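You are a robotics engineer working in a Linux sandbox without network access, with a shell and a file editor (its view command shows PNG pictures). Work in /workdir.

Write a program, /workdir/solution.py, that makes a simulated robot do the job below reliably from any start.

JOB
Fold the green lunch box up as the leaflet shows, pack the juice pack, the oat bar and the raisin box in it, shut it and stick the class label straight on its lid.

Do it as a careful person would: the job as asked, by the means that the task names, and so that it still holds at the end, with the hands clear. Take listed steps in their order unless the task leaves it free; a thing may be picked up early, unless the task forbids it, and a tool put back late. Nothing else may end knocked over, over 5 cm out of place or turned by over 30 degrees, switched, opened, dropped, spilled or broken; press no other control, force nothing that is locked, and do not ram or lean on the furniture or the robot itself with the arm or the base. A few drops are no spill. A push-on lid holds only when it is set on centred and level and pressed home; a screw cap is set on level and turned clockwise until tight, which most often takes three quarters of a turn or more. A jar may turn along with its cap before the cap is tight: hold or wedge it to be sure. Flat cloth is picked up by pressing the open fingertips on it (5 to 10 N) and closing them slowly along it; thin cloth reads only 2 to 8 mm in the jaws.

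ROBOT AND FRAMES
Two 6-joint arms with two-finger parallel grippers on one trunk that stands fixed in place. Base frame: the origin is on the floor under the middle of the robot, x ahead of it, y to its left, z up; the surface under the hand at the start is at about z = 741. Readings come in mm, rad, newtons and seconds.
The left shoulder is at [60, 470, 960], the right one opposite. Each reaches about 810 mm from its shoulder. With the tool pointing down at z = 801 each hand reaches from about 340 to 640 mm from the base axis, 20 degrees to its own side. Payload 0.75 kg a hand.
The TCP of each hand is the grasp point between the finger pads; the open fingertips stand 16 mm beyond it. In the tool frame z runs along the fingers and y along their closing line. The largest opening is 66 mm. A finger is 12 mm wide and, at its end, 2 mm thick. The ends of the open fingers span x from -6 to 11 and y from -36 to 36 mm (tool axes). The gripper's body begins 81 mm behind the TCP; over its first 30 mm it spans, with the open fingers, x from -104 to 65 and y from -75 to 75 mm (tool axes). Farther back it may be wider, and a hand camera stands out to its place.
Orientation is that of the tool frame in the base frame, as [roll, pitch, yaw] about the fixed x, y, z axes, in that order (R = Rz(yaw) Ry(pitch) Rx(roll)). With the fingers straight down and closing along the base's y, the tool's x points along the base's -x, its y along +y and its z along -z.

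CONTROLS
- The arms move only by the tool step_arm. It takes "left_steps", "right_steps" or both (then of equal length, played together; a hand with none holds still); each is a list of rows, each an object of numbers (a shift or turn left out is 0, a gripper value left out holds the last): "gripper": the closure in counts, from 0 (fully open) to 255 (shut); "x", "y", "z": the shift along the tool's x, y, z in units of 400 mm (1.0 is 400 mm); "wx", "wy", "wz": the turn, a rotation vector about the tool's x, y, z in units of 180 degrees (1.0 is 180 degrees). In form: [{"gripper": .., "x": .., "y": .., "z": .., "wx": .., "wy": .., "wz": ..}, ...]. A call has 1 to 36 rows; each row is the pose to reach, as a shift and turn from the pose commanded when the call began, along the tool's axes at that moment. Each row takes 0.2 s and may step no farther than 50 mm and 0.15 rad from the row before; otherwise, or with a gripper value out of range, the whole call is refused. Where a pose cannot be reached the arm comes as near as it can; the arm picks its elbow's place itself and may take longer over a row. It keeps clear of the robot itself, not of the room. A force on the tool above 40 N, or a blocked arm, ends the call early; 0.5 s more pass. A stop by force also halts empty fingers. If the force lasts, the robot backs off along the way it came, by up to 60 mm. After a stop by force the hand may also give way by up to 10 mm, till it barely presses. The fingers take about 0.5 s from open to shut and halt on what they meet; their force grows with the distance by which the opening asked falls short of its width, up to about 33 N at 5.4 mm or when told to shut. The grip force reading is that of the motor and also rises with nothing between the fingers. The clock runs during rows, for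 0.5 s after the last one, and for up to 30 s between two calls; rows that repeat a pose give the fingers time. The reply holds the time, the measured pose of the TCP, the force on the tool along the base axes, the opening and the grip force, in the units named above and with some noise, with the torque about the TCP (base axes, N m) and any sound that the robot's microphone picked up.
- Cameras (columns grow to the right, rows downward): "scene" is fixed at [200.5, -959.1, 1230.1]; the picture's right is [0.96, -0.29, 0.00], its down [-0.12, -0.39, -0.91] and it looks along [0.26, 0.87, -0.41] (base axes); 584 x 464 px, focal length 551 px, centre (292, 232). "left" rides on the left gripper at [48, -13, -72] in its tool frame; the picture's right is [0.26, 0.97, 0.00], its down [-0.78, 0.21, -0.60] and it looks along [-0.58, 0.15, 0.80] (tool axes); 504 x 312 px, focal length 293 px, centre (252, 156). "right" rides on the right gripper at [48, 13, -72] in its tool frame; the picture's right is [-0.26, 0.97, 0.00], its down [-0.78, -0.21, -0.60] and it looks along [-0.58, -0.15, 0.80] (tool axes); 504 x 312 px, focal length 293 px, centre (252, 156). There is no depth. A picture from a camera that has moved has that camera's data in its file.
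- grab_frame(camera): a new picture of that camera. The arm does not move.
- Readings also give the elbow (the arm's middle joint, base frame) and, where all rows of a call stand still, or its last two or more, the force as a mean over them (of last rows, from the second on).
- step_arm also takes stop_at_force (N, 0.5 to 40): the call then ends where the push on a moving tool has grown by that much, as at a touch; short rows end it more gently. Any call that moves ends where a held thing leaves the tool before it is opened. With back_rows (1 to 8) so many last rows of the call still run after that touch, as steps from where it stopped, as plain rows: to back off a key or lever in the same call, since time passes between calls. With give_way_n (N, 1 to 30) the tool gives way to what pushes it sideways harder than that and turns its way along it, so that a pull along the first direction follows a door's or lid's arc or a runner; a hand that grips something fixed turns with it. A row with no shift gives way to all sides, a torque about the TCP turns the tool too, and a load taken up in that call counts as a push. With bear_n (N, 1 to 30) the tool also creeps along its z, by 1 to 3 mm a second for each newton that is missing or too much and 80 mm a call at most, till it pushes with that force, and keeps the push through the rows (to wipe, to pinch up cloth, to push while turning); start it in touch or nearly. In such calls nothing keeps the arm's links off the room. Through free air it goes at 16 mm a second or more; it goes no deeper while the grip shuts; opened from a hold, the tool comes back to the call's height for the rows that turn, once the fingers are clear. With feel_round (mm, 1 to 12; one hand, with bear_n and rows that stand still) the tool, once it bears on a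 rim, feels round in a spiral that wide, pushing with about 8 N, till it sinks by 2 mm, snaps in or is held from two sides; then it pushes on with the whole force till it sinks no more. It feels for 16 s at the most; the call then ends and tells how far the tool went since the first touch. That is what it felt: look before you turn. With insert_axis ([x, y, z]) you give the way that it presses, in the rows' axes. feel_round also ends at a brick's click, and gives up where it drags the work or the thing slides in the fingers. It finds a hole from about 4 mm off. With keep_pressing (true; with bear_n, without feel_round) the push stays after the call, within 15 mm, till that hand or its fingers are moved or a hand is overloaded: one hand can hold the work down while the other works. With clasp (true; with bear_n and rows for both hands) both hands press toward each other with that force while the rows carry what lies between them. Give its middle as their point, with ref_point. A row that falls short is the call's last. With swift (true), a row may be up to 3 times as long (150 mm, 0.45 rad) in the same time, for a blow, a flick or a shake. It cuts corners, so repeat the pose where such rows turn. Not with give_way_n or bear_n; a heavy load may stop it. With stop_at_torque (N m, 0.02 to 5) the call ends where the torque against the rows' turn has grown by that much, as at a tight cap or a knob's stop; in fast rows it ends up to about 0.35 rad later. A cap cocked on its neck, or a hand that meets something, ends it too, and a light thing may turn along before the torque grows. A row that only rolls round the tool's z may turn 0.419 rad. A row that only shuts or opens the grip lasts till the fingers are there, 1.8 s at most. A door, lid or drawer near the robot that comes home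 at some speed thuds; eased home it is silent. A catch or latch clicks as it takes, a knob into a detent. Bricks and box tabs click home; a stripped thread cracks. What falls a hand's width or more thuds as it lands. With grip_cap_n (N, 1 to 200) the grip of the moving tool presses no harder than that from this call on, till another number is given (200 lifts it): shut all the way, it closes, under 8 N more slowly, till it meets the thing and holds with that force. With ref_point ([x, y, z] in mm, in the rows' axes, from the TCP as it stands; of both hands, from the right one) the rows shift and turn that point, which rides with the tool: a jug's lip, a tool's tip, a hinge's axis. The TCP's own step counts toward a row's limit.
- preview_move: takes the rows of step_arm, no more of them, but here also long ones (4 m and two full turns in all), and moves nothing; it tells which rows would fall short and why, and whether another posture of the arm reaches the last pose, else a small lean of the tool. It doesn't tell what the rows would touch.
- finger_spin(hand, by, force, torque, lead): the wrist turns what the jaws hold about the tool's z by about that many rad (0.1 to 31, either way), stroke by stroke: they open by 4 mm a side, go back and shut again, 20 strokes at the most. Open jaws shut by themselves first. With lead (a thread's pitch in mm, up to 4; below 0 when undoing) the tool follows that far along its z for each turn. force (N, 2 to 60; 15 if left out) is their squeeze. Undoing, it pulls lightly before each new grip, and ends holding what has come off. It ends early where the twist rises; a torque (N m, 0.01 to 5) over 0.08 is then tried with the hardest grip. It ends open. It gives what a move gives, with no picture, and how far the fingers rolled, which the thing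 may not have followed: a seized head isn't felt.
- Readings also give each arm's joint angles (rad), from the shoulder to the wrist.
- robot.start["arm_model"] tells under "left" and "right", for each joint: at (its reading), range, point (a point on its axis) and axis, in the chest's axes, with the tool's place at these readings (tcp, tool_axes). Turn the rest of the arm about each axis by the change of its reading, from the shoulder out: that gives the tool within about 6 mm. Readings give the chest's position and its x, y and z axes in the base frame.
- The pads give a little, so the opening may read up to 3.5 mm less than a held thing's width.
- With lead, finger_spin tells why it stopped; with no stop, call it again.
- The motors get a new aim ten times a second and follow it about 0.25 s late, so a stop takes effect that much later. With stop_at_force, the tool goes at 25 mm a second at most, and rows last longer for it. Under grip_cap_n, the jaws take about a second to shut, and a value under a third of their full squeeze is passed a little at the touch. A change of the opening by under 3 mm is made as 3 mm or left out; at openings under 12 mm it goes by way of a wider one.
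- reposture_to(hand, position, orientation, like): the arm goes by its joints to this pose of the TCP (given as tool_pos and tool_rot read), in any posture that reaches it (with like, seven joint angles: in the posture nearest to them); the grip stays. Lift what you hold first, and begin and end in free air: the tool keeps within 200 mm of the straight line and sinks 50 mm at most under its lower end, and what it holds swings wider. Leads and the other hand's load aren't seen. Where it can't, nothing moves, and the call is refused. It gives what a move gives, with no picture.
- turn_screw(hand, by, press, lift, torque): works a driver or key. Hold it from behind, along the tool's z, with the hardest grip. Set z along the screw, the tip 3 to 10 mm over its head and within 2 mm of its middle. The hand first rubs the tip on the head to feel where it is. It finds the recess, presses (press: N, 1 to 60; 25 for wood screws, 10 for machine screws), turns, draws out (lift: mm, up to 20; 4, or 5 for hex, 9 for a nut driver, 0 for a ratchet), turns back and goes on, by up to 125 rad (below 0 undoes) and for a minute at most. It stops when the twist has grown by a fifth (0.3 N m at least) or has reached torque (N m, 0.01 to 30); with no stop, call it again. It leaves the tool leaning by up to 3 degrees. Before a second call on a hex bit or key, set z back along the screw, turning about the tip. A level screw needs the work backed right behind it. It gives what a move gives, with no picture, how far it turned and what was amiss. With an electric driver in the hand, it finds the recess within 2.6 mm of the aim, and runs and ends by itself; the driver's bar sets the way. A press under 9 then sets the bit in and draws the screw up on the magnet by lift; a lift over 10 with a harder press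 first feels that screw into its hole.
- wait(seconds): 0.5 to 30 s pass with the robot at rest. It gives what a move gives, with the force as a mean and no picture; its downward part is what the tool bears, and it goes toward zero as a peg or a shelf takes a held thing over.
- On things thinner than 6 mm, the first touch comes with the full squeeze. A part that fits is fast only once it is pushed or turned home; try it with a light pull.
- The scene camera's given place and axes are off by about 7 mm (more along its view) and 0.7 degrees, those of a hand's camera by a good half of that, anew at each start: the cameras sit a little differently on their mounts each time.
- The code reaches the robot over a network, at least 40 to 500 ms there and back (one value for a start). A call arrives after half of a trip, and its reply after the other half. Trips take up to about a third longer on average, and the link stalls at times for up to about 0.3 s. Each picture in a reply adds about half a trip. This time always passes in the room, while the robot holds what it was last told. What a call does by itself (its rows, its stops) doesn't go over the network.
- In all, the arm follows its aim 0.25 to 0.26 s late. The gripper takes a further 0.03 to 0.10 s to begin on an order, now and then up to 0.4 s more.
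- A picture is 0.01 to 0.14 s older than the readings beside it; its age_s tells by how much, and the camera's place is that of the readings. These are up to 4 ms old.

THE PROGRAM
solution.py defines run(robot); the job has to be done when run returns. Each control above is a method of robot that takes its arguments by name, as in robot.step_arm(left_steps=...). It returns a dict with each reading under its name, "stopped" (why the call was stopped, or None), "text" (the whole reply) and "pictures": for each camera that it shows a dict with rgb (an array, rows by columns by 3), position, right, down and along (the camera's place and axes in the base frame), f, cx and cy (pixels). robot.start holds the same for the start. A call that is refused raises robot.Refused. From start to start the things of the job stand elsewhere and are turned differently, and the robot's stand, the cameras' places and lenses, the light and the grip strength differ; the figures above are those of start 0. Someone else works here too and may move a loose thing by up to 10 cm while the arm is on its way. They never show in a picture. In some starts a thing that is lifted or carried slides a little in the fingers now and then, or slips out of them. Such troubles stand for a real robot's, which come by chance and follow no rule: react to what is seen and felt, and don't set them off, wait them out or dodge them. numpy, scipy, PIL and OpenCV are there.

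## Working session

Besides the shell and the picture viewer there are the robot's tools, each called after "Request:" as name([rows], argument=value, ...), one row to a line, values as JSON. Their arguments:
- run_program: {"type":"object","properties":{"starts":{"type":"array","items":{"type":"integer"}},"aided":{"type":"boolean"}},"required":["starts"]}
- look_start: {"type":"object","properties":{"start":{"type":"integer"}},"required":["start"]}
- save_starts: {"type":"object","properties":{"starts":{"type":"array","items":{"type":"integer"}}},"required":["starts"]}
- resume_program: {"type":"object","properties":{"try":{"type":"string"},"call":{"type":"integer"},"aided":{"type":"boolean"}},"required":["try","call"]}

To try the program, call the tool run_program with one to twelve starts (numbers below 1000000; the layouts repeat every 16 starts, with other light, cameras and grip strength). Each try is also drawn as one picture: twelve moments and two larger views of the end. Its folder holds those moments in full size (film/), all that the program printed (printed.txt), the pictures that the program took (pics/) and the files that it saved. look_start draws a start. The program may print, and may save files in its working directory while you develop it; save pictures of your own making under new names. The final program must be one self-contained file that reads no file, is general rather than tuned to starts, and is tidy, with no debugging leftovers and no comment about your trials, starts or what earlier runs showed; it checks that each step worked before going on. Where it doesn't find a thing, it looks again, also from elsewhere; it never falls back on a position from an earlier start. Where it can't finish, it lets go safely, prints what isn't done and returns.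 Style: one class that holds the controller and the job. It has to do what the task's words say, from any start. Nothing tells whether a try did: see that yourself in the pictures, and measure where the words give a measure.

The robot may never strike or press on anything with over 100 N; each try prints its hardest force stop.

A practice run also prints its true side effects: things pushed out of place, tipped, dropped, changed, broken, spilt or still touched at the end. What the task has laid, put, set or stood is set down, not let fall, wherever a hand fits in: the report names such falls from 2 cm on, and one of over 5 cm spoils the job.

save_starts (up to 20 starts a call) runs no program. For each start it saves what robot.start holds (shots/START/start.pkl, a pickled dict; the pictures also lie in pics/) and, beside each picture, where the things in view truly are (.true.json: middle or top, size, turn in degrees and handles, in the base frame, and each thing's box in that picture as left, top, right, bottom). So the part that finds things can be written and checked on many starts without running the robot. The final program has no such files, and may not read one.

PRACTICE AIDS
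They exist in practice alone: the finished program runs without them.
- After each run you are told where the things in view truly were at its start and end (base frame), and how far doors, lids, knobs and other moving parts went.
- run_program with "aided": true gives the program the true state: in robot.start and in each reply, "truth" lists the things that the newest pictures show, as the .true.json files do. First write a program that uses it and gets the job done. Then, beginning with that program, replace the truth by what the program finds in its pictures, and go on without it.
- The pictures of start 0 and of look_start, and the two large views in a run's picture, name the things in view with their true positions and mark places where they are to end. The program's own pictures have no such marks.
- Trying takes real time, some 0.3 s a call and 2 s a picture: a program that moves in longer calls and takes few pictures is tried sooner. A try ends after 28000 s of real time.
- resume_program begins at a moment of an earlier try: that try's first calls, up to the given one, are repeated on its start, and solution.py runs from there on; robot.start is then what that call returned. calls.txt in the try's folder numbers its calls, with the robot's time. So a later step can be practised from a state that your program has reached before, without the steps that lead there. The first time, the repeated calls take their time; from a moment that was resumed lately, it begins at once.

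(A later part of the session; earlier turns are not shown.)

View /tmp/m.png

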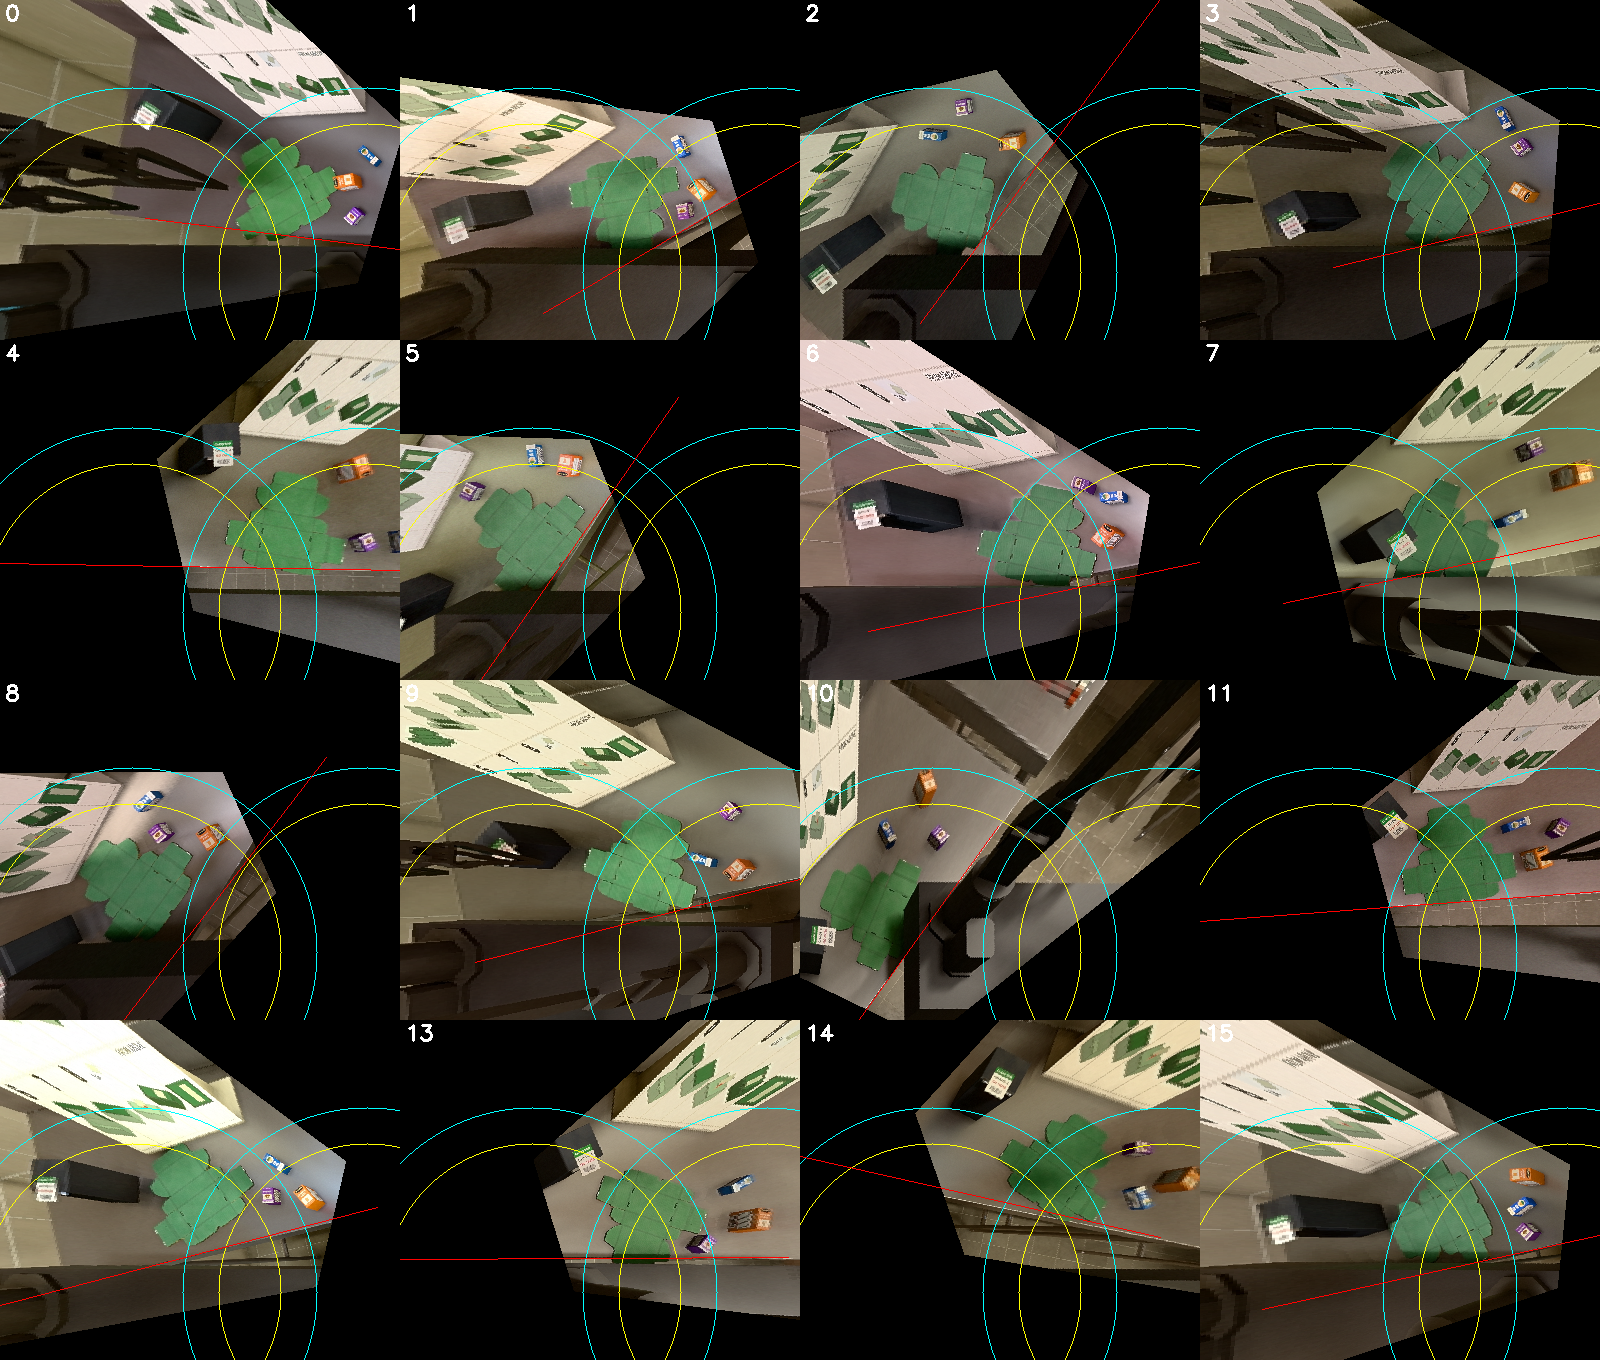

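```bash
cd /workdir; cat > dev/fit1.py <<'E'
import sys; sys.path.insert(0,'/workdir/dev')
from fit0 import *
from scipy.optimize import least_squares
np.set_printoptions(precision=2)
half=np.array([(0,-101),(5.5,-102.5),(9.5,-106.5),(11,-112.2),(96.5,-112.2),(96.5,-110.3),(120,-109),(146,-96),(146,-61.5),(141,-56.5),(96.5,-57),(96.5,-55.5),(158.5,-54),(158.5,-50.5),(221,-49),(221,49),(158.5,50.5),(158.5,54),(96.5,55.5),(96.5,57),(141,56.5),(146,61.5),(146,96),(120,109),(96.5,110.3),(96.5,113.5),(88.5,113.5),(88.5,115.5),(102,119.5),(113,127.5),(123,138.5),(137,160),(137,193.5),(88.5,212),(88.5,219),(83.7,219),(83.7,254),(78.5,266.5),(66,272),(0,272)])
slot=np.array([(89.5,17),(89.5,39),(95.5,39),(95.5,17)],float)
out=pickle.load(open('/tmp/poses.pkl','rb'))
def match2(p,occ,Rc,c,X,N):
    u,z=proj(p,Rc,c,X); T=np.cross([0,0,1],N); t=proj(p,Rc,c,X+T*.1)[0]-u; t/=np.linalg.norm(t,axis=1)[:,None]+1e-12
    n=np.c_[t[:,1],-t[:,0]]; n*=np.sign(((proj(p,Rc,c,X+N*.1)[0]-u)*n).sum(1))[:,None]
    G=green(p['rgb'])[1]
    s=np.arange(-5,5.01,.25); U=u[:,None]+n[:,None]*s[None,:,None]
    g=map_coordinates(G,[U[...,1],U[...,0]],order=1,cval=0); o=map_coordinates(occ,[U[...,1],U[...,0]],order=0,cval=1)
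    a=g[:,:6].mean(1); b=np.maximum(g[:,-6:].mean(1),-.1*a); ok=(o.max(1)==0)&(a>15)&(b<.1*a)&(z>30)
    pos=-5.125+.25*np.clip((g-b[:,None])/(a-b+1e-6)[:,None],0,1).sum(1)
    return ok&(abs(pos)<3),u+n*pos[:,None],n
def samp(half,slot,cnt=None):
    X=[];N=[];C=[];k=0
    for p in polys(half,slot):
        for a,b in zip(p,np.roll(p,-1,0)):
            l=np.linalg.norm(b-a); n=cnt[k] if cnt else (0 if l<7.5 else int(l//4)); C.append(n);k+=1;t=(b-a)/l
            for f in (np.arange(n)+1)/(n+1): X.append(a+(b-a)*f);N.append([t[1],-t[0]])
    return np.c_[X,np.zeros(len(X))],np.c_[N,np.zeros(len(X))],C
X,N,C=samp(half,slot)
v0=np.r_[half.ravel(),slot.ravel()];nv=len(v0)
un=lambda v:(v[:-8].reshape(-1,2),v[-8:].reshape(-1,2))
dX=np.array([samp(*un(v0+e),C)[0]-X for e in np.eye(nv)])
v=v0.copy();fs={'left':0.,'right':0.}
out=[list(o) for o in out]
for it in range(5):
    X=samp(*un(v),C)[0]; HH=np.eye(nv+2)*4;gg=np.r_[(v-v0)*4,0,0];HH[0,0]=HH[nv-10,nv-10]=1e9;HH[-1,-1]=HH[-2,-2]=.001;rs=[]
    for o in out:
        e,R,c,occ=o[:4];p=dict(e['pic']);p['f']+=fs[e['cam']]
        ok,m,n=match2(p,occ,R,c,X,N)
        for k in range(3):
            f=lambda x,X=X,p=p:((proj(p,rv(x[:3])@R,c+x[3:],X[ok])[0]-m[ok])*n[ok]).sum(1)
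            z=np.zeros(6);r=f(z);J=np.array([(f(d*1e-5)-r)/1e-5 for d in np.eye(6)]).T;w=1/(1+(r/.4)**2)/.3**2
            H=J.T@(J*w[:,None]);x=-np.linalg.solve(H,J.T@(w*r))
            if k<2: R,c=rv(x[:3])@R,c+x[3:]
        o[1:3]=R,c; o[4:]=[H]; rs+=list(r)
        Jf=f(z,X,dict(p,f=p['f']+1))-r
        Jv=np.array([(f(z,X+d*.01)-r)/.01 for d in dX]+[Jf*(e['cam']=='left'),Jf*(e['cam']=='right')]).T
        Jv=Jv-J@np.linalg.solve(H,J.T@(Jv*w[:,None]));HH+=Jv.T@(Jv*w[:,None]);gg+=Jv.T@(w*r)
    d=-np.linalg.solve(HH,gg);v+=d[:-2];fs['left']+=d[-2];fs['right']+=d[-1];print(np.median(np.abs(rs)),fs)
print([tuple(map(float,a)) for a in un(v)[0].round(1)],un(v)[1].round(1).tolist())
pickle.dump(out,open('/tmp/poses2.pkl','wb'))
E
python3 dev/fit1.py
cat > dev/fit2.py <<'E'
import sys; sys.path.insert(0,'/workdir/dev')
from lib0 import *
from scipy.optimize import least_squares
np.set_printoptions(precision=2)
out=pickle.load(open('/tmp/poses2.pkl','rb'))
Rb=Rz(-81.1);cb=A(376.6,-27.9,737)
def chain(h,q):
    W=rz(q[0]); e=SH[h]+W@ry(q[1]+OFF)[:,2]*L1; F=W@ry(q[1]+q[2]); w=e+F[:,2]*L2
    G=F@rz(q[3]);R=G@ry(q[4])@rz(q[5]); t=w+R[:,2]*L3
    ax=np.array([[0,0,1],W[:,1],W[:,1],F[:,2],G[:,1],R[:,2]]);pt=np.array([SH[h],SH[h],e,e,w,w])
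    ms=[(.8,SH[h]*.3+e*.7,1),(.8,(e+w)/2,2),(.75,w+R@A(-10,0,85),5)]
    tau=np.array([sum(np.cross(c-pt[j],[0,0,-9.81*m])@ax[j] for m,c,k in ms if k>=j) for j in range(6)])/1000
    return ax,pt,tau
for h in ('left','right'):
    D=[]
    for e,R,c,occ,H in out:
        if e['cam']!=h: continue
        p=e['pic'];L=e['L'];Rc=np.array([p['right'],p['down'],p['along']]).T
        D.append((chain(h,joints(L,h)),Rc,p['position'],rpy(L[h+'_tool_rot']),A(*L[h+'_tool_pos']),R,c,np.linalg.cholesky(H).T))
    print(D[0][3].T@D[0][1]*100,D[0][3].T@(D[0][2]-D[0][4]))
    for mode in (0,1,2):
        def res(x,show=False):
            r=[];T=[]
            for (ax,pt,tau),Rc,pc,Rt,pt_,R,c,S in D:
                dq=np.radians(x[:6]+x[12:18]*tau*(mode>0)+x[18:24]*np.tanh(tau/.03)*(mode>1))
                R1=rv(Rt@np.radians(x[6:9]))@Rc;c1=pc+Rt@x[9:12]
                for j in range(5,-1,-1):
                    Q=rv(ax[j]*dq[j]);R1=Q@R1;c1=pt[j]+Q@(c1-pt[j])
                d=np.r_[logR(Rb.T@R1@R.T),Rb.T@(c1-cb-x[24:27])-c];r+=list(S@d/3)
                T.append(np.r_[np.degrees(d[:3]),d[3:]+np.cross(d[:3],R[:,2]*150)])
            if show: print('  rms',np.std(T,0))
            return np.r_[r,x/np.r_[[2]*6,[.4]*3,[3]*3,[1]*6,[.5]*6,[.5]*3]]
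        s=least_squares(res,np.zeros(27));x=s.x
        print(h,mode,'cost %.0f'%s.cost,'off',x[:6],'cam',x[6:12],'k',x[12:18],'b',x[18:24],x[24:]);res(x,1)
E
python3 dev/fit2.py
```

```text
0.2575474914347 {'left': np.float64(-1.4252291619130613), 'right': np.float64(-1.061293959756311)}
0.13618649903843819 {'left': np.float64(-1.9990654771549332), 'right': np.float64(-1.4953201804964869)}
0.12294079103962427 {'left': np.float64(-2.133414665012682), 'right': np.float64(-1.6760548869239056)}
0.11862269488657479 {'left': np.float64(-2.252516741901203), 'right': np.float64(-1.7316438134986523)}
0.11856890485938289 {'left': np.float64(-2.3173249186603506), 'right': np.float64(-1.77097807444115)}
[(0.0, -101.0), (5.5, -102.5), (9.5, -106.5), (11.0, -112.8), (96.5, -112.7), (96.5, -110.6), (120.7, -109.1), (145.6, -95.2), (145.7, -61.5), (141.0, -56.7), (96.5, -57.9), (96.5, -56.0), (158.5, -55.3), (158.5, -51.5), (221.0, -48.3), (221.2, 48.1), (158.5, 51.3), (158.5, 55.2), (96.5, 56.1), (96.5, 58.3), (141.0, 56.6), (145.9, 61.5), (146.0, 94.8), (120.9, 108.9), (96.5, 110.7), (96.5, 113.4), (88.5, 113.9), (88.5, 115.6), (102.1, 120.5), (112.3, 128.0), (122.8, 139.0), (136.9, 160.6), (136.9, 194.8), (88.6, 212.2), (88.5, 219.0), (82.8, 219.0), (82.6, 254.1), (77.0, 264.9), (65.8, 271.3), (-0.0, 271.3)] [[89.9, 17.0], [89.8, 39.0], [95.2, 39.0], [95.3, 17.0]]
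[[ 25.72 -77.56 -57.65]
 [ 96.63  20.64  15.34]
 [  0.01 -59.66  80.26]] [ 48.07 -12.52 -73.56]
left 0 cost 685 off [-0.75  0.22 -0.06  2.96  0.52 -1.52] cam [-0.07 -0.04 -0.34  6.24 -1.04 -3.34] k [0. 0. 0. 0. 0. 0.] b [ 0. -0.  0. -0.  0. -0.] [-1.57  1.25 -0.85]
  rms [0.12 0.14 0.08 0.52 0.61 0.83]
left 1 cost 600 off [-0.76  0.54  0.33  2.97  0.55 -1.45] cam [-0.09 -0.04 -0.43  6.08 -1.19 -3.14] k [ 0.   -0.01 -0.2  -0.09  0.14  1.78] b [-0. -0.  0.  0.  0.  0.] [-1.18  0.48 -1.96]
  rms [0.12 0.15 0.08 0.46 0.62 0.88]
left 2 cost 593 off [-0.76  0.45  0.38  2.97  0.55 -1.41] cam [-0.09 -0.05 -0.47  6.12 -1.25 -3.09] k [ 0.   -0.   -0.22  0.05  0.27  0.44] b [ 0.    0.03  0.02 -0.02 -0.02  0.07] [-1.28  0.64 -1.94]
  rms [0.11 0.15 0.09 0.45 0.61 0.87]
[[-25.63 -77.53 -57.72]
 [ 96.66 -20.66 -15.17]
 [ -0.15 -59.67  80.24]] [ 47.77  12.23 -72.52]
right 0 cost 515 off [-0.08 -0.4   0.19  0.02  0.74  1.28] cam [-0.06  0.03 -0.17  0.02  3.88 -0.02] k [-0.  0. -0. -0.  0.  0.] b [-0. -0. -0. -0. -0.  0.] [-2.01 -0.01  1.29]
  rms [0.17 0.12 0.13 0.66 0.55 0.79]
right 1 cost 402 off [-0.1   0.17  0.26  0.03  0.74  1.26] cam [-0.05  0.02 -0.16 -0.19  3.92  1.14] k [ 0.   -0.03 -0.14  0.07  0.25  0.69] b [ 0. -0.  0.  0.  0.  0.] [-1.01  1.12 -1.19]
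  rms [0.16 0.13 0.12 0.55 0.6  0.78]
right 2 cost 380 off [-0.12  0.23  0.25  0.03  0.77  1.2 ] cam [-0.05  0.02 -0.13 -0.25  3.97  1.01] k [-0.   -0.03 -0.16  0.05 -0.08 -0.13] b [ 0.    0.01  0.02 -0.01  0.05  0.05] [-0.7  1.2 -1.1]
  rms [0.17 0.13 0.12 0.56 0.59 0.78]
```

```bash
cd /workdir; cat > dev/lib1.py <<'E'
import builtins
_out=open('out.txt','w')
def print(*a): builtins.print(*a,file=_out,flush=True)
def chain(h,q):
    W=rz(q[0]); e=SH[h]+W@ry(q[1]+OFF)[:,2]*L1; F=W@ry(q[1]+q[2]); w=e+F[:,2]*L2
    G=F@rz(q[3]);R=G@ry(q[4])@rz(q[5])
    return np.array([[0,0,1],W[:,1],W[:,1],F[:,2],G[:,1],R[:,2]]),np.array([SH[h],SH[h],e,e,w,w])
def tool(z,y):
    z=A(*z);z/=np.linalg.norm(z);y=A(*y);y=y-z*(y@z);y/=np.linalg.norm(y);return np.c_[np.cross(y,z),y,z]
class C(B):
    dq={'left':np.radians([-0.75,0.22,-0.06,2.96,0.52,-1.52]),'right':np.radians([-0.08,-0.4,0.19,0.02,0.74,1.28])}
    def true(s,h): return fk(h,ik(h,*s.meas(h),joints(s.last,h))+s.dq[h])
    def toread(s,h,p,R):
        q=ik(h,p,R)
        if q is None: raise RuntimeError(f'no ik {p}')
        return fk(h,q-s.dq[h])
    def frame(s,c,yaw): s.cb=A(*c); s.Rb=Rz(yaw)
    def tips(s,h,ps,off=(0,0,16),**kw):
        L=s.path(h,[s.toread(h,s.cb+s.Rb@(A(*p)-R@A(*off)),s.Rb@R) for p,R in ps],quiet=True,**kw)
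        if L is None: raise RuntimeError('unreachable')
        p,R=s.true(h); s.tip=s.Rb.T@(p+R@A(*off)-s.cb)
        print(h,'t',L['t'],'aim',A(*ps[-1][0]),'err',s.tip-ps[-1][0],np.degrees(logR(s.Rb.T@R@ps[-1][1].T)),'F',s.Rb.T@L[h+'_contact_force'],'w',L[h+'_gripper_width'])
        return L
    def state(s,*cams):
        T={}
        for c in cams or ('scene',):
            for t in s.snap(c)['truth']: T[t['name'].replace('green lunch box ','')]=t
        b=T.get('green lunch box')
        print('   BOX',b and (s.Rb.T@(A(*b['centre'])-s.cb),b['yaw'],b['tilt']),' '.join('%s=%.0f'%(''.join(w[0] for w in n.split()),t['now']) for n,t in sorted(T.items()) if 'now' in t))
        return T
E
cat dev/lib0.py dev/lib1.py > solution.py; cat >> solution.py <<'E'
def run(robot):
    b=C(robot); b.frame([376,-27,734],-81.1)
    b.go('right',[300,-450,1000])
    R=tool([1,0,-1],[-1,0,-1]); h='left'
    b.tips(h,[([-240,0,150],R)])
    for p in ([-240,0,60],[-240,0,40],[-240,0,60],[-220,0,60],[-240,0,60],[-240,20,60],[-240,0,60]):
        b.tips(h,[(p,R)],v=10)
        for k in range(2): b.tips(h,[(p,R)],hold=3)
    b.tips(h,[([-228,0,15],R)],v=10,g=255)
    for z in (10,6,4,2,0,-2,-4,1.5): b.tips(h,[([-228,0,z],R)],v=2)
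    b.state('scene','left')
    for p in ([-215,0,1.5],[-205,0,5],[-195,0,10],[-185,0,17]):
        b.tips(h,[(p,R)],v=3); b.state('scene','left')
    b.save()
E
```

```text
(no output)
```

Request:
run_program(starts=[11], aided=true)

```text
start 11: the program ran to its end; ended at 52 s after 46 calls; force stops 0; side effects: none; picture: runs/004_start11/film.png
truly, at the start (base frame, mm): green lunch box middle [377.0, -28.0, 735.0], turned -81.0 degrees; juice pack middle [428.0, -304.0, 749.0], turned -70.0 degrees; green lunch box inside top [381.0, -27.0, 737.0], turned -81.0 degrees; oat bar middle [562.0, -238.0, 742.0], turned -161.0 degrees; raisin box middle [548.0, -399.0, 743.0], turned 58.0 degrees; class label middle [521.0, 297.0, 809.0], turned -50.0 degrees; green lunch box left outer wall middle [357.0, 98.0, 735.0], turned to -0.0 degrees (shut 90.0, open 0.0); green lunch box left wall top middle [352.0, 130.0, 735.0], turned to 0.0 degrees (shut 90.0, open 0.0); green lunch box left inner wall middle [347.0, 161.0, 735.0], turned to 0.0 degrees (shut 90.0, open 0.0); green lunch box left front ear middle [278.0, 77.0, 735.0], turned to -0.0 degrees (shut 90.0, open 0.0); green lunch box right inner wall middle [406.0, -217.0, 735.0], turned to 0.0 degrees (shut 90.0, open 0.0); green lunch box left back ear middle [439.0, 102.0, 735.0], turned to 0.0 degrees (shut 90.0, open 0.0); green lunch box right wall top middle [401.0, -186.0, 735.0], turned to 0.0 degrees (shut 90.0, open 0.0); green lunch box front wall middle [295.0, -41.0, 735.0], turned to 0.0 degrees (shut 90.0, open 0.0); green lunch box right outer wall middle [396.0, -154.0, 735.0], turned to -0.0 degrees (shut 90.0, open 0.0); green lunch box right front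 ear middle [314.0, -158.0, 735.0], turned to -0.0 degrees (shut 90.0, open 0.0)
truly, at the end (base frame, mm): green lunch box middle [380.0, -38.0, 735.0], turned -80.0 degrees; juice pack middle [428.0, -304.0, 749.0], turned -70.0 degrees; oat bar middle [562.0, -238.0, 742.0], turned -161.0 degrees; raisin box middle [548.0, -399.0, 743.0], turned 58.0 degrees; class label middle [521.0, 297.0, 809.0], turned -50.0 degrees; green lunch box left inner wall middle [348.0, 151.0, 735.0], turned to -0.0 degrees (shut 90.0, open 0.0); green lunch box left wall top middle [353.0, 120.0, 735.0], turned to -0.0 degrees (shut 90.0, open 0.0); green lunch box left outer wall middle [358.0, 88.0, 735.0], turned to -0.0 degrees (shut 90.0, open 0.0); green lunch box left front ear middle [280.0, 65.0, 735.0], turned to 0.0 degrees (shut 90.0, open 0.0); green lunch box left back ear middle [440.0, 93.0, 735.0], turned to 0.0 degrees (shut 90.0, open 0.0); green lunch box left lid wing middle [524.0, 96.0, 735.0], turned to 0.0 degrees (shut 90.0, open 0.0); green lunch box front wall middle [298.0, -52.0, 735.0], turned to 0.0 degrees (shut 90.0, open 0.0); green lunch box back wall middle [462.0, -24.0, 735.0], turned to -0.0 degrees (shut 90.0, open 0.0); label feeder middle [554.0, 324.0, 771.0], turned -50.0 degrees; green lunch box lid middle [542.0, -10.0, 735.0], turned to 0.0 degrees (shut 90.0, open 0.0); green lunch box tuck flap middle [619.0, 3.0, 735.0], turned to 0.0 degrees (shut 90.0, open 0.0)
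truly, parts that move: green lunch box left outer wall turns from 90 (shut) to 0 (open) degrees: -0 at the start, -0 to -0 on the way, -0 at the end; green lunch box left wall top turns from 90 (shut) to 0 (open) degrees: 0 at the start, 0 to 0 on the way, -0 at the end; green lunch box left inner wall turns from 90 (shut) to 0 (open) degrees: 0 at the start, 0 to 0 on the way, -0 at the end; green lunch box left front ear turns from 90 (shut) to 0 (open) degrees: -0 at the start, -0 to -0 on the way, 0 at the end; green lunch box right inner wall turns from 90 (shut) to 0 (open) degrees: 0 at the start, 0 to 0 on the way, 0 at the end; green lunch box left back ear turns from 90 (shut) to 0 (open) degrees: 0 at the start, 0 to 0 on the way, 0 at the end; green lunch box right wall top turns from 90 (shut) to 0 (open) degrees: 0 at the start, 0 to 0 on the way, 0 at the end; green lunch box front wall turns from 90 (shut) to 0 (open) degrees: 0 at the start, 0 to 0 on the way, 0 at the end
```

```bash
cd /workdir; R=$(ls -d runs/* | tail -1); cat $R/out.txt;  python3 dev/mont.py /tmp/m.png 4 0.7 0 $(ls $R/pics/*.png | tail -8)
```

```text
right cmd [ 300. -450. 1000.] err [3.3 1.7 0.1] [ 0.3 -0.3 -0.1] F [5.6, 1.0, 0.9] w 66.0
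left t 3.5 aim [-240.    0.  150.] err [1.9 0.9 3.9] [ 0.3 -0.3 -0.2] F [2.2 1.6 1.7] w 66.0
left t 6.2 aim [-240.    0.   60.] err [3.1 1.7 4.3] [ 0.4 -0.7  0.2] F [0.5 0.2 3.1] w 66.0
left t 7.6 aim [-240.    0.   60.] err [3.1 1.7 4.1] [ 0.3 -0.7  0.2] F [0.7 1.6 2.4] w 66.0
left t 9.1 aim [-240.    0.   60.] err [3.1 1.7 4.1] [ 0.3 -0.7  0.2] F [1.  0.6 3.1] w 66.0
left t 10.5 aim [-240.    0.   40.] err [ 1.4 -1.5  3.2] [-0.2 -0.5 -0.1] F [-2.  -4.5  3.3] w 66.0
left t 11.9 aim [-240.    0.   40.] err [ 1.4 -1.6  3.2] [-0.2 -0.5 -0.2] F [-2.1 -2.7  3.8] w 66.0
left t 13.4 aim [-240.    0.   40.] err [ 1.4 -1.6  3.2] [-0.2 -0.5 -0.2] F [-2.7 -4.3  3.8] w 66.0
left t 14.6 aim [-240.    0.   60.] err [ 1.5 -1.9 -1.8] [-0.8 -0.2 -0. ] F [-0.2  2.9 -6. ] w 66.0
left t 16.0 aim [-240.    0.   60.] err [ 1.4 -2.1 -1.9] [-0.8 -0.1 -0.1] F [ 2.1  2.3 -6.9] w 66.0
left t 17.5 aim [-240.    0.   60.] err [ 1.4 -2.1 -1.9] [-0.8 -0.1 -0.1] F [ 1.5  2.  -6.6] w 66.0
left t 18.7 aim [-220.    0.   60.] err [-0.1 -1.8  3.1] [ 0.  -0.3 -0.2] F [-4.  -3.5  2.7] w 66.0
left t 20.1 aim [-220.    0.   60.] err [-0.1 -1.7  3.1] [ 0.  -0.3 -0.2] F [-4.6 -4.6  3. ] w 66.0
left t 21.6 aim [-220.    0.   60.] err [-0.1 -1.7  3.1] [ 0.  -0.3 -0.2] F [-3.3 -3.7  3.1] w 66.0
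left t 22.8 aim [-240.    0.   60.] err [ 3.5 -0.2 -1.6] [-0.5  0.1  0.2] F [ 3.5  2.8 -6. ] w 66.0
left t 24.3 aim [-240.    0.   60.] err [ 3.5 -0.3 -1.6] [-0.5  0.1  0.2] F [ 3.5  5.2 -5.3] w 66.0
left t 25.7 aim [-240.    0.   60.] err [ 3.5 -0.3 -1.6] [-0.5  0.1  0.2] F [ 4.   3.5 -5.2] w 66.0
left t 26.7 aim [-240.   20.   60.] err [ 2.  -2.7  3. ] [-0.1 -0.5  0. ] F [-1.7 -4.1  2.8] w 66.0
left t 28.1 aim [-240.   20.   60.] err [ 2.1 -2.7  2.9] [ 0.  -0.5  0. ] F [-1.4 -4.7  2.8] w 66.0
left t 29.6 aim [-240.   20.   60.] err [ 2.1 -2.7  2.9] [ 0.  -0.5  0. ] F [-2.1 -4.7  3.2] w 66.0
left t 30.6 aim [-240.    0.   60.] err [ 2.8 -1.1 -1.1] [-0.7 -0.6 -0.1] F [ 2.2  5.2 -6. ] w 66.0
left t 32.0 aim [-240.    0.   60.] err [ 2.5 -1.3 -1.1] [-0.8 -0.6 -0. ] F [ 2.6  4.9 -6.4] w 66.0
left t 33.5 aim [-240.    0.   60.] err [ 2.5 -1.3 -1.1] [-0.8 -0.6 -0. ] F [ 2.6  6.1 -6.3] w 66.0
left t 35.2 aim [-228.    0.   15.] err [ 0.6 -0.9  3.2] [-0.4 -0.4  0.1] F [-2.6 -2.6  4. ] w 0.0
left t 36.4 aim [-228.    0.   10.] err [ 0.6 -1.2  3.4] [-0.4 -0.5  0.1] F [-1.6 -2.8  4.4] w 0.0
left t 37.6 aim [-228.    0.    6.] err [ 1.8 -0.6  4. ] [-0.3 -0.5  0.3] F [-2.7 -1.5  2. ] w 0.0
left t 38.7 aim [-228.    0.    4.] err [ 2.  -0.9  3.9] [-0.1 -0.3  0.3] F [-2.4 -3.5  4.2] w 0.0
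left t 39.7 aim [-228.    0.    2.] err [ 2.  -1.1  4.4] [-0.1 -0.3  0.3] F [-2.3 -3.3  4.2] w 0.0
left t 40.7 aim [-228.    0.    0.] err [ 1.4 -1.2  4. ] [-0.1 -0.1  0.3] F [-2.3 -3.3  4.3] w 0.0
left t 41.8 aim [-228.    0.   -2.] err [ 1.7 -0.6  3.6] [-0.1 -0.1  0.3] F [-2.4 -2.6  4.9] w 0.0
left t 42.8 aim [-228.    0.   -4.] err [ 1.8 -0.7  4.7] [-0.1 -0.4  0.2] F [-4.9 -5.3 10.1] w 0.0
left t 44.0 aim [-228.     0.     1.5] err [ 1.7 -1.  -0.7] [-0.6 -0.4  0.3] F [-0.2 -1.  -3.9] w 0.0
   BOX (array([1.1, 0.8, 1. ]), -81.0, 0) bw=-0 fw=0 lbe=0 lfe=-0 liw=0 llw=0 low=-0 lwt=0 l=-0 tf=-0
left t 46.1 aim [-215.     0.     1.5] err [ 0.3 -1.7  1.1] [-0.3 -0.1  0.1] F [-1.9 -2.1  0.5] w 0.0
   BOX (array([6.2, 1. , 1. ]), -80.0, 0) bw=-0 fw=0 lbe=0 lfe=0 liw=-0 llw=0 low=0 lwt=-0 l=0 tf=0
left t 47.9 aim [-205.    0.    5.] err [ 0.5 -3.4 -0.8] [-0.5 -0.2 -0.1] F [-2.8 -2.1 -2.4] w 0.0
   BOX (array([11.5,  2.3,  1. ]), -80.0, 0) bw=-0 fw=0 lbe=0 lfe=0 liw=-0 llw=0 low=-0 lwt=-0 l=0 tf=0
left t 49.7 aim [-195.    0.   10.] err [-1.6 -4.5 -5. ] [-1.   0.3 -0. ] F [-0.5 -0.9 -5.3] w 0.0
   BOX (array([11.5,  2.3,  1. ]), -80.0, 0) bw=-0 fw=0 lbe=0 lfe=0 liw=-0 llw=0 low=-0 lwt=-0 l=0 tf=0
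left t 51.7 aim [-185.    0.   17.] err [-2.1 -3.8 -5. ] [-0.8  0.5  0.1] F [-0.9 -0.9 -5.6] w 0.0
   BOX (array([11.5,  2.3,  1. ]), -80.0, 0) bw=-0 fw=0 lbe=0 lfe=0 liw=-0 llw=0 low=-0 lwt=-0 l=0 tf=0
```

View /tmp/m.png

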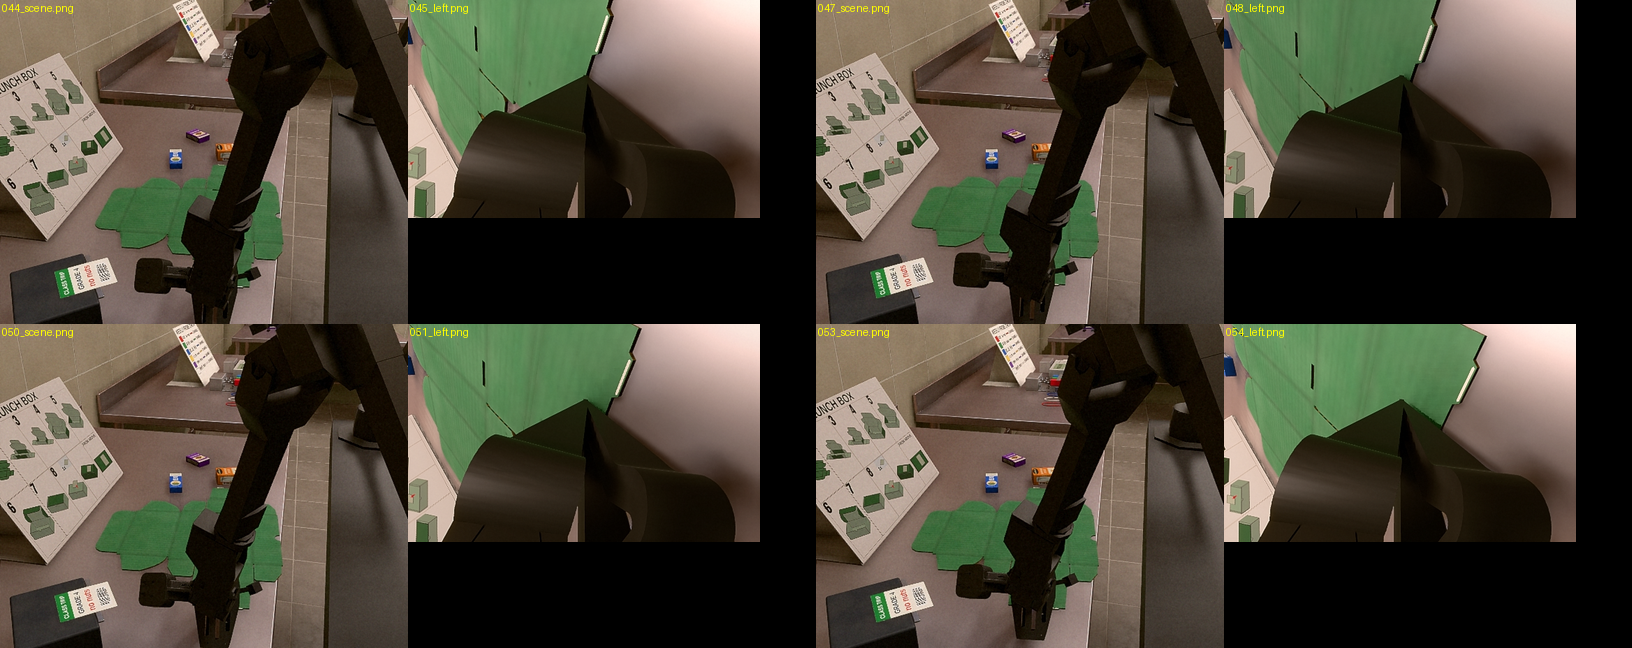

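```bash
cd /workdir; cat dev/lib0.py dev/lib1.py > solution.py; cat >> solution.py <<'E'
def run(robot):
    b=C(robot); rng=np.random.default_rng(0); D=[]
    b.go('right',[300,-450,1000]);b.go('left',[300,400,1000])
    for h,sg in (('left',1),('right',-1)):
        n=0
        while n<12:
            az=-sg*rng.uniform(20,50); r=rng.uniform(280,600)
            R=Rz(az)@Ry(-rng.uniform(-25,55))@Rx(rng.uniform(-50,50))@Rz(rng.uniform(-100,100))@DOWN
            p=SH[h]+Rz(az)@A(r,0,rng.uniform(-70,-30))
            if ik(h,p,R) is None or b.go(h,p,R,quiet=True) is None: continue
            n+=1; q=ik(h,p,R)
            for k in range(5):
                d=rng.choice([-1,1],6)*rng.uniform(.03,.06,6)*(1 if k<3 else .15)
                P,Q=fk(h,q+d); q0=ik(h,*b.meas(h))
                if P[2]<850 or b.go(h,P,Q,v=12,quiet=True) is None: continue
                q=q+d; D.append((h,q,d,q0,ik(h,*b.meas(h)),joints(b.last,h),b.last[h+'_contact_force'],b.last[h+'_torque']))
        b.go(h,[300,sg*400,1000],DOWN)
    pickle.dump(D,open('fr.pkl','wb'))
E
```

```text
(no output)
```

Request:
run_program(starts=[11,8])

```text
start 11: the program ran to its end; ended at 212 s after 145 calls; force stops 0; side effects: none; picture: runs/005_start11/film.png
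truly, at the start (base frame, mm): green lunch box middle [377.0, -28.0, 735.0], turned -81.0 degrees; juice pack middle [428.0, -304.0, 749.0], turned -70.0 degrees; green lunch box inside top [381.0, -27.0, 737.0], turned -81.0 degrees; oat bar middle [562.0, -238.0, 742.0], turned -161.0 degrees; raisin box middle [548.0, -399.0, 743.0], turned 58.0 degrees; class label middle [521.0, 297.0, 809.0], turned -50.0 degrees; green lunch box left outer wall middle [357.0, 98.0, 735.0], turned to -0.0 degrees (shut 90.0, open 0.0); green lunch box left wall top middle [352.0, 130.0, 735.0], turned to 0.0 degrees (shut 90.0, open 0.0); green lunch box left inner wall middle [347.0, 161.0, 735.0], turned to 0.0 degrees (shut 90.0, open 0.0); green lunch box left front ear middle [278.0, 77.0, 735.0], turned to -0.0 degrees (shut 90.0, open 0.0); green lunch box right inner wall middle [406.0, -217.0, 735.0], turned to 0.0 degrees (shut 90.0, open 0.0); green lunch box left back ear middle [439.0, 102.0, 735.0], turned to 0.0 degrees (shut 90.0, open 0.0); green lunch box right wall top middle [401.0, -186.0, 735.0], turned to 0.0 degrees (shut 90.0, open 0.0); green lunch box front wall middle [295.0, -41.0, 735.0], turned to 0.0 degrees (shut 90.0, open 0.0); green lunch box right outer wall middle [396.0, -154.0, 735.0], turned to -0.0 degrees (shut 90.0, open 0.0); green lunch box right front ear middle [314.0, -158.0, 735.0], turned to -0.0 degrees (shut 90.0, open 0.0)
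truly, at the end (base frame, mm): green lunch box middle [377.0, -28.0, 735.0], turned -81.0 degrees; juice pack middle [428.0, -304.0, 749.0], turned -70.0 degrees; green lunch box inside top [381.0, -27.0, 737.0], turned -81.0 degrees; oat bar middle [562.0, -238.0, 742.0], turned -161.0 degrees; raisin box middle [548.0, -399.0, 743.0], turned 58.0 degrees; class label middle [521.0, 297.0, 809.0], turned -50.0 degrees; green lunch box right inner wall middle [406.0, -217.0, 735.0], turned to 0.0 degrees (shut 90.0, open 0.0); label feeder middle [554.0, 324.0, 771.0], turned -50.0 degrees; green lunch box right wall top middle [401.0, -186.0, 735.0], turned to 0.0 degrees (shut 90.0, open 0.0); green lunch box right front ear middle [314.0, -158.0, 735.0], turned to -0.0 degrees (shut 90.0, open 0.0); green lunch box left inner wall middle [347.0, 161.0, 735.0], turned to 0.0 degrees (shut 90.0, open 0.0); green lunch box right outer wall middle [396.0, -154.0, 735.0], turned to -0.0 degrees (shut 90.0, open 0.0); green lunch box left wall top middle [352.0, 130.0, 735.0], turned to 0.0 degrees (shut 90.0, open 0.0); green lunch box left outer wall middle [357.0, 98.0, 735.0], turned to -0.0 degrees (shut 90.0, open 0.0); green lunch box right back ear middle [476.0, -132.0, 735.0], turned to 0.0 degrees (shut 90.0, open 0.0); green lunch box left front ear middle [278.0, 77.0, 735.0], turned to -0.0 degrees (shut 90.0, open 0.0)
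truly, parts that move: green lunch box left outer wall turns from 90 (shut) to 0 (open) degrees: -0 at the start, -0 to -0 on the way, -0 at the end; green lunch box left wall top turns from 90 (shut) to 0 (open) degrees: 0 at the start, 0 to 0 on the way, 0 at the end; green lunch box left inner wall turns from 90 (shut) to 0 (open) degrees: 0 at the start, 0 to 0 on the way, 0 at the end; green lunch box left front ear turns from 90 (shut) to 0 (open) degrees: -0 at the start, -0 to -0 on the way, -0 at the end; green lunch box right inner wall turns from 90 (shut) to 0 (open) degrees: 0 at the start, 0 to 0 on the way, 0 at the end; green lunch box left back ear turns from 90 (shut) to 0 (open) degrees: 0 at the start, 0 to 0 on the way, 0 at the end; green lunch box right wall top turns from 90 (shut) to 0 (open) degrees: 0 at the start, 0 to 0 on the way, 0 at the end; green lunch box front wall turns from 90 (shut) to 0 (open) degrees: 0 at the start, 0 to 0 on the way, 0 at the end

start 8: the program ran to its end; ended at 251 s after 145 calls; force stops 0; side effects: none; picture: runs/005_start8/film.png
truly, at the start (base frame, mm): green lunch box middle [309.0, 389.0, 743.0], turned -36.0 degrees; juice pack middle [539.0, 123.0, 756.0], turned -56.0 degrees; green lunch box inside top [312.0, 392.0, 744.0], turned -36.0 degrees; oat bar middle [674.0, 371.0, 750.0], turned -138.0 degrees; raisin box middle [554.0, 323.0, 750.0], turned 130.0 degrees; class label middle [126.0, 695.0, 816.0], turned -65.0 degrees; green lunch box right front ear middle [357.0, 253.0, 743.0], turned to -0.0 degrees (shut 90.0, open 0.0); green lunch box back wall middle [358.0, 456.0, 743.0], turned to -0.0 degrees (shut 90.0, open 0.0); green lunch box left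 back ear middle [262.0, 525.0, 743.0], turned to 0.0 degrees (shut 90.0, open 0.0); green lunch box front wall middle [260.0, 322.0, 743.0], turned to 0.0 degrees (shut 90.0, open 0.0); green lunch box left outer wall middle [206.0, 464.0, 743.0], turned to -0.0 degrees (shut 90.0, open 0.0); green lunch box lid middle [407.0, 522.0, 743.0], turned to -0.0 degrees (shut 90.0, open 0.0); green lunch box right back ear middle [453.0, 385.0, 743.0], turned to 0.0 degrees (shut 90.0, open 0.0); green lunch box right outer wall middle [412.0, 314.0, 743.0], turned to -0.0 degrees (shut 90.0, open 0.0); green lunch box left wall top middle [180.0, 484.0, 743.0], turned to 0.0 degrees (shut 90.0, open 0.0); green lunch box left front ear middle [165.0, 393.0, 743.0], turned to -0.0 degrees (shut 90.0, open 0.0)
truly, at the end (base frame, mm): green lunch box middle [309.0, 389.0, 743.0], turned -36.0 degrees; juice pack middle [539.0, 123.0, 756.0], turned -56.0 degrees; green lunch box inside top [312.0, 392.0, 744.0], turned -36.0 degrees; oat bar middle [674.0, 371.0, 750.0], turned -138.0 degrees; raisin box middle [554.0, 323.0, 750.0], turned 130.0 degrees; class label middle [126.0, 695.0, 816.0], turned -65.0 degrees; green lunch box front wall middle [260.0, 322.0, 743.0], turned to 0.0 degrees (shut 90.0, open 0.0); green lunch box back wall middle [358.0, 456.0, 743.0], turned to -0.0 degrees (shut 90.0, open 0.0); green lunch box left outer wall middle [206.0, 464.0, 743.0], turned to -0.0 degrees (shut 90.0, open 0.0); green lunch box left back ear middle [262.0, 525.0, 743.0], turned to 0.0 degrees (shut 90.0, open 0.0); green lunch box left front ear middle [165.0, 393.0, 743.0], turned to -0.0 degrees (shut 90.0, open 0.0); green lunch box right outer wall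 middle [412.0, 314.0, 743.0], turned to -0.0 degrees (shut 90.0, open 0.0); green lunch box left wall top middle [180.0, 484.0, 743.0], turned to 0.0 degrees (shut 90.0, open 0.0); green lunch box right back ear middle [453.0, 385.0, 743.0], turned to 0.0 degrees (shut 90.0, open 0.0); green lunch box right front ear middle [357.0, 253.0, 743.0], turned to -0.0 degrees (shut 90.0, open 0.0); green lunch box lid middle [407.0, 522.0, 743.0], turned to -0.0 degrees (shut 90.0, open 0.0)
truly, parts that move: green lunch box right front ear turns from 90 (shut) to 0 (open) degrees: -0 at the start, -0 to -0 on the way, -0 at the end; green lunch box back wall turns from 90 (shut) to 0 (open) degrees: -0 at the start, -0 to -0 on the way, -0 at the end; green lunch box left back ear turns from 90 (shut) to 0 (open) degrees: 0 at the start, 0 to 0 on the way, 0 at the end; green lunch box front wall turns from 90 (shut) to 0 (open) degrees: 0 at the start, 0 to 0 on the way, 0 at the end; green lunch box left outer wall turns from 90 (shut) to 0 (open) degrees: -0 at the start, -0 to -0 on the way, -0 at the end; green lunch box lid turns from 90 (shut) to 0 (open) degrees: -0 at the start, -0 to -0 on the way, -0 at the end; green lunch box right back ear turns from 90 (shut) to 0 (open) degrees: 0 at the start, 0 to 0 on the way, 0 at the end; green lunch box right outer wall turns from 90 (shut) to 0 (open) degrees: -0 at the start, -0 to -0 on the way, -0 at the end
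```

```bash
cd /workdir; cat > dev/fr.py <<'E'
import sys,glob; sys.path.insert(0,'/workdir/dev')
from lib0 import *
np.set_printoptions(precision=2)
def chain(h,q):
    W=rz(q[0]); e=SH[h]+W@ry(q[1]+OFF)[:,2]*L1; F=W@ry(q[1]+q[2]); w=e+F[:,2]*L2
    G=F@rz(q[3]);R=G@ry(q[4])@rz(q[5]); t=w+R[:,2]*L3
    ax=np.array([[0,0,1],W[:,1],W[:,1],F[:,2],G[:,1],R[:,2]]);pt=np.array([SH[h],SH[h],e,e,w,w])
    ms=[(.8,SH[h]*.3+e*.7,1),(.8,(e+w)/2,2),(.75,w+R@A(-10,0,85),5)]
    tau=np.array([sum(np.cross(c-pt[j],[0,0,-9.81*m])@ax[j] for m,c,k in ms if k>=j) for j in range(6)])/1000
    return ax,pt,tau,t
for f in sorted(glob.glob('/workdir/runs/*/fr.pkl')):
    DD=pickle.load(open(f,'rb'))
    for h in ('left','right'):
        D=[d for d in DD if d[0]==h and d[4] is not None]
        e=np.array([d[1]-d[4] for d in D])*1000; dd=np.array([d[2] for d in D]); tau=np.array([chain(h,d[1])[2] for d in D]);big=abs(dd[:,0])>.02
        tq=[]
        for d in D:
            ax,pt,_,t=chain(h,d[4]); tq.append((np.cross(ax,t-pt)@A(*d[6]))/1000+ax@A(*d[7]))
        tq=np.array(tq)
        print(f[-20:],h,len(D),'ik-joints',np.mean([d[4]-d[5] for d in D],0)*1000,np.std([d[4]-d[5] for d in D],0)*1000)
        for j in range(6):
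            s=np.sign(dd[:,j]);X=np.c_[np.ones(len(D)),tau[:,j],s,s*abs(tau[:,j])]
            c=np.linalg.lstsq(X[big],e[big,j],rcond=1e-6)[0]; k=np.polyfit(e[:,j],tq[:,j],1)
            print('  ',j,c,'rms %.2f'%np.std(X[big]@c-e[big,j]),'small %.2f'%np.std(X[~big]@c-e[~big,j]),'tau',tau[:,j].min().round(2),tau[:,j].max().round(2),'kp %.0f'%(k[0]*1000),'r %.2f'%np.corrcoef(e[:,j],tq[:,j])[0,1])
E
python3 dev/fr.py
```

```text
s/005_start11/fr.pkl left 57 ik-joints [-0.13 -0.49  0.73 -0.19 -0.58 -0.83] [0.79 0.77 1.25 1.19 1.18 1.27]
   0 [-1.51  0.    1.41  0.  ] rms 1.62 small 1.97 tau 0.0 0.0 kp -38 r -0.15
   1 [16.24 -3.23  1.95  1.78] rms 2.47 small 12.59 tau 4.73 8.89 kp -37 r -0.52
   2 [ 2.85 -1.49  0.89  2.2 ] rms 3.62 small 4.88 tau 2.32 3.45 kp -184 r -0.82
   3 [6.75 9.72 3.03 0.16] rms 3.19 small 4.13 tau -0.4 0.41 kp -16 r -0.31
   4 [-0.52 -8.69  2.64  6.2 ] rms 4.74 small 5.20 tau -0.38 0.1 kp 2 r 0.01
   5 [-2.95 31.52  1.23 79.1 ] rms 3.40 small 5.12 tau -0.06 0.05 kp -1 r -0.07
s/005_start11/fr.pkl right 60 ik-joints [ 0.18 -0.4   0.68  0.3  -0.28  0.58] [0.72 0.79 0.96 1.56 1.29 1.53]
   0 [0.09 0.   2.79 0.  ] rms 2.18 small 2.23 tau 0.0 0.0 kp -11 r -0.09
   1 [ 6.38 -2.49  6.51  1.1 ] rms 2.97 small 11.16 tau 2.4 8.21 kp -61 r -0.67
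   2 [ 7.94 -1.64 -3.02  3.65] rms 4.88 small 5.31 tau 2.42 3.68 kp -133 r -0.71
   3 [ 2.28  6.81  4.2  -2.48] rms 5.85 small 4.54 tau -0.33 0.31 kp -10 r -0.23
   4 [ -2.6   -5.67   5.34 -14.5 ] rms 4.02 small 5.25 tau -0.43 0.35 kp -12 r -0.07
   5 [-1.08 22.64  1.32 51.91] rms 5.88 small 4.48 tau -0.05 0.06 kp 0 r 0.01
ns/005_start8/fr.pkl left 57 ik-joints [-0.04 -0.37  0.59 -0.03 -0.39 -0.89] [0.68 0.97 1.22 0.97 1.13 1.11]
   0 [-0.47  0.    2.77  0.  ] rms 2.20 small 2.38 tau 0.0 0.0 kp 29 r 0.19
   1 [12.83 -3.84  4.08  1.76] rms 3.24 small 15.38 tau 4.73 8.89 kp -48 r -0.64
   2 [-18.66   7.68  16.29  -2.73] rms 4.79 small 5.96 tau 2.32 3.45 kp -152 r -0.70
   3 [-4.3  -8.61  2.44  3.99] rms 2.62 small 3.23 tau -0.4 0.41 kp -30 r -0.45
   4 [ -4.72 -10.24   6.19  -8.46] rms 3.76 small 3.74 tau -0.38 0.1 kp -2 r -0.01
   5 [   2.19 -116.36    2.55   18.36] rms 3.43 small 3.01 tau -0.06 0.05 kp -1 r -0.11
ns/005_start8/fr.pkl right 60 ik-joints [ 0.1  -0.65  0.84  0.15 -0.68  0.63] [0.73 0.74 1.08 1.67 1.26 1.88]
   0 [1.52 0.   3.05 0.  ] rms 3.51 small 2.86 tau 0.0 0.0 kp -1 r -0.01
   1 [14.17 -2.69  4.84  1.4 ] rms 3.50 small 11.80 tau 2.4 8.21 kp -58 r -0.61
   2 [10.01 -4.88  1.47  2.29] rms 4.06 small 5.47 tau 2.42 3.68 kp -164 r -0.77
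   3 [-12.92  27.01   2.43  -4.12] rms 8.56 small 8.37 tau -0.33 0.31 kp 3 r 0.09
   4 [ 1.61  0.46  6.09 -1.34] rms 6.81 small 7.14 tau -0.43 0.35 kp -13 r -0.09
   5 [  8.18 149.89   1.71  53.99] rms 7.83 small 6.69 tau -0.05 0.06 kp -2 r -0.30
```

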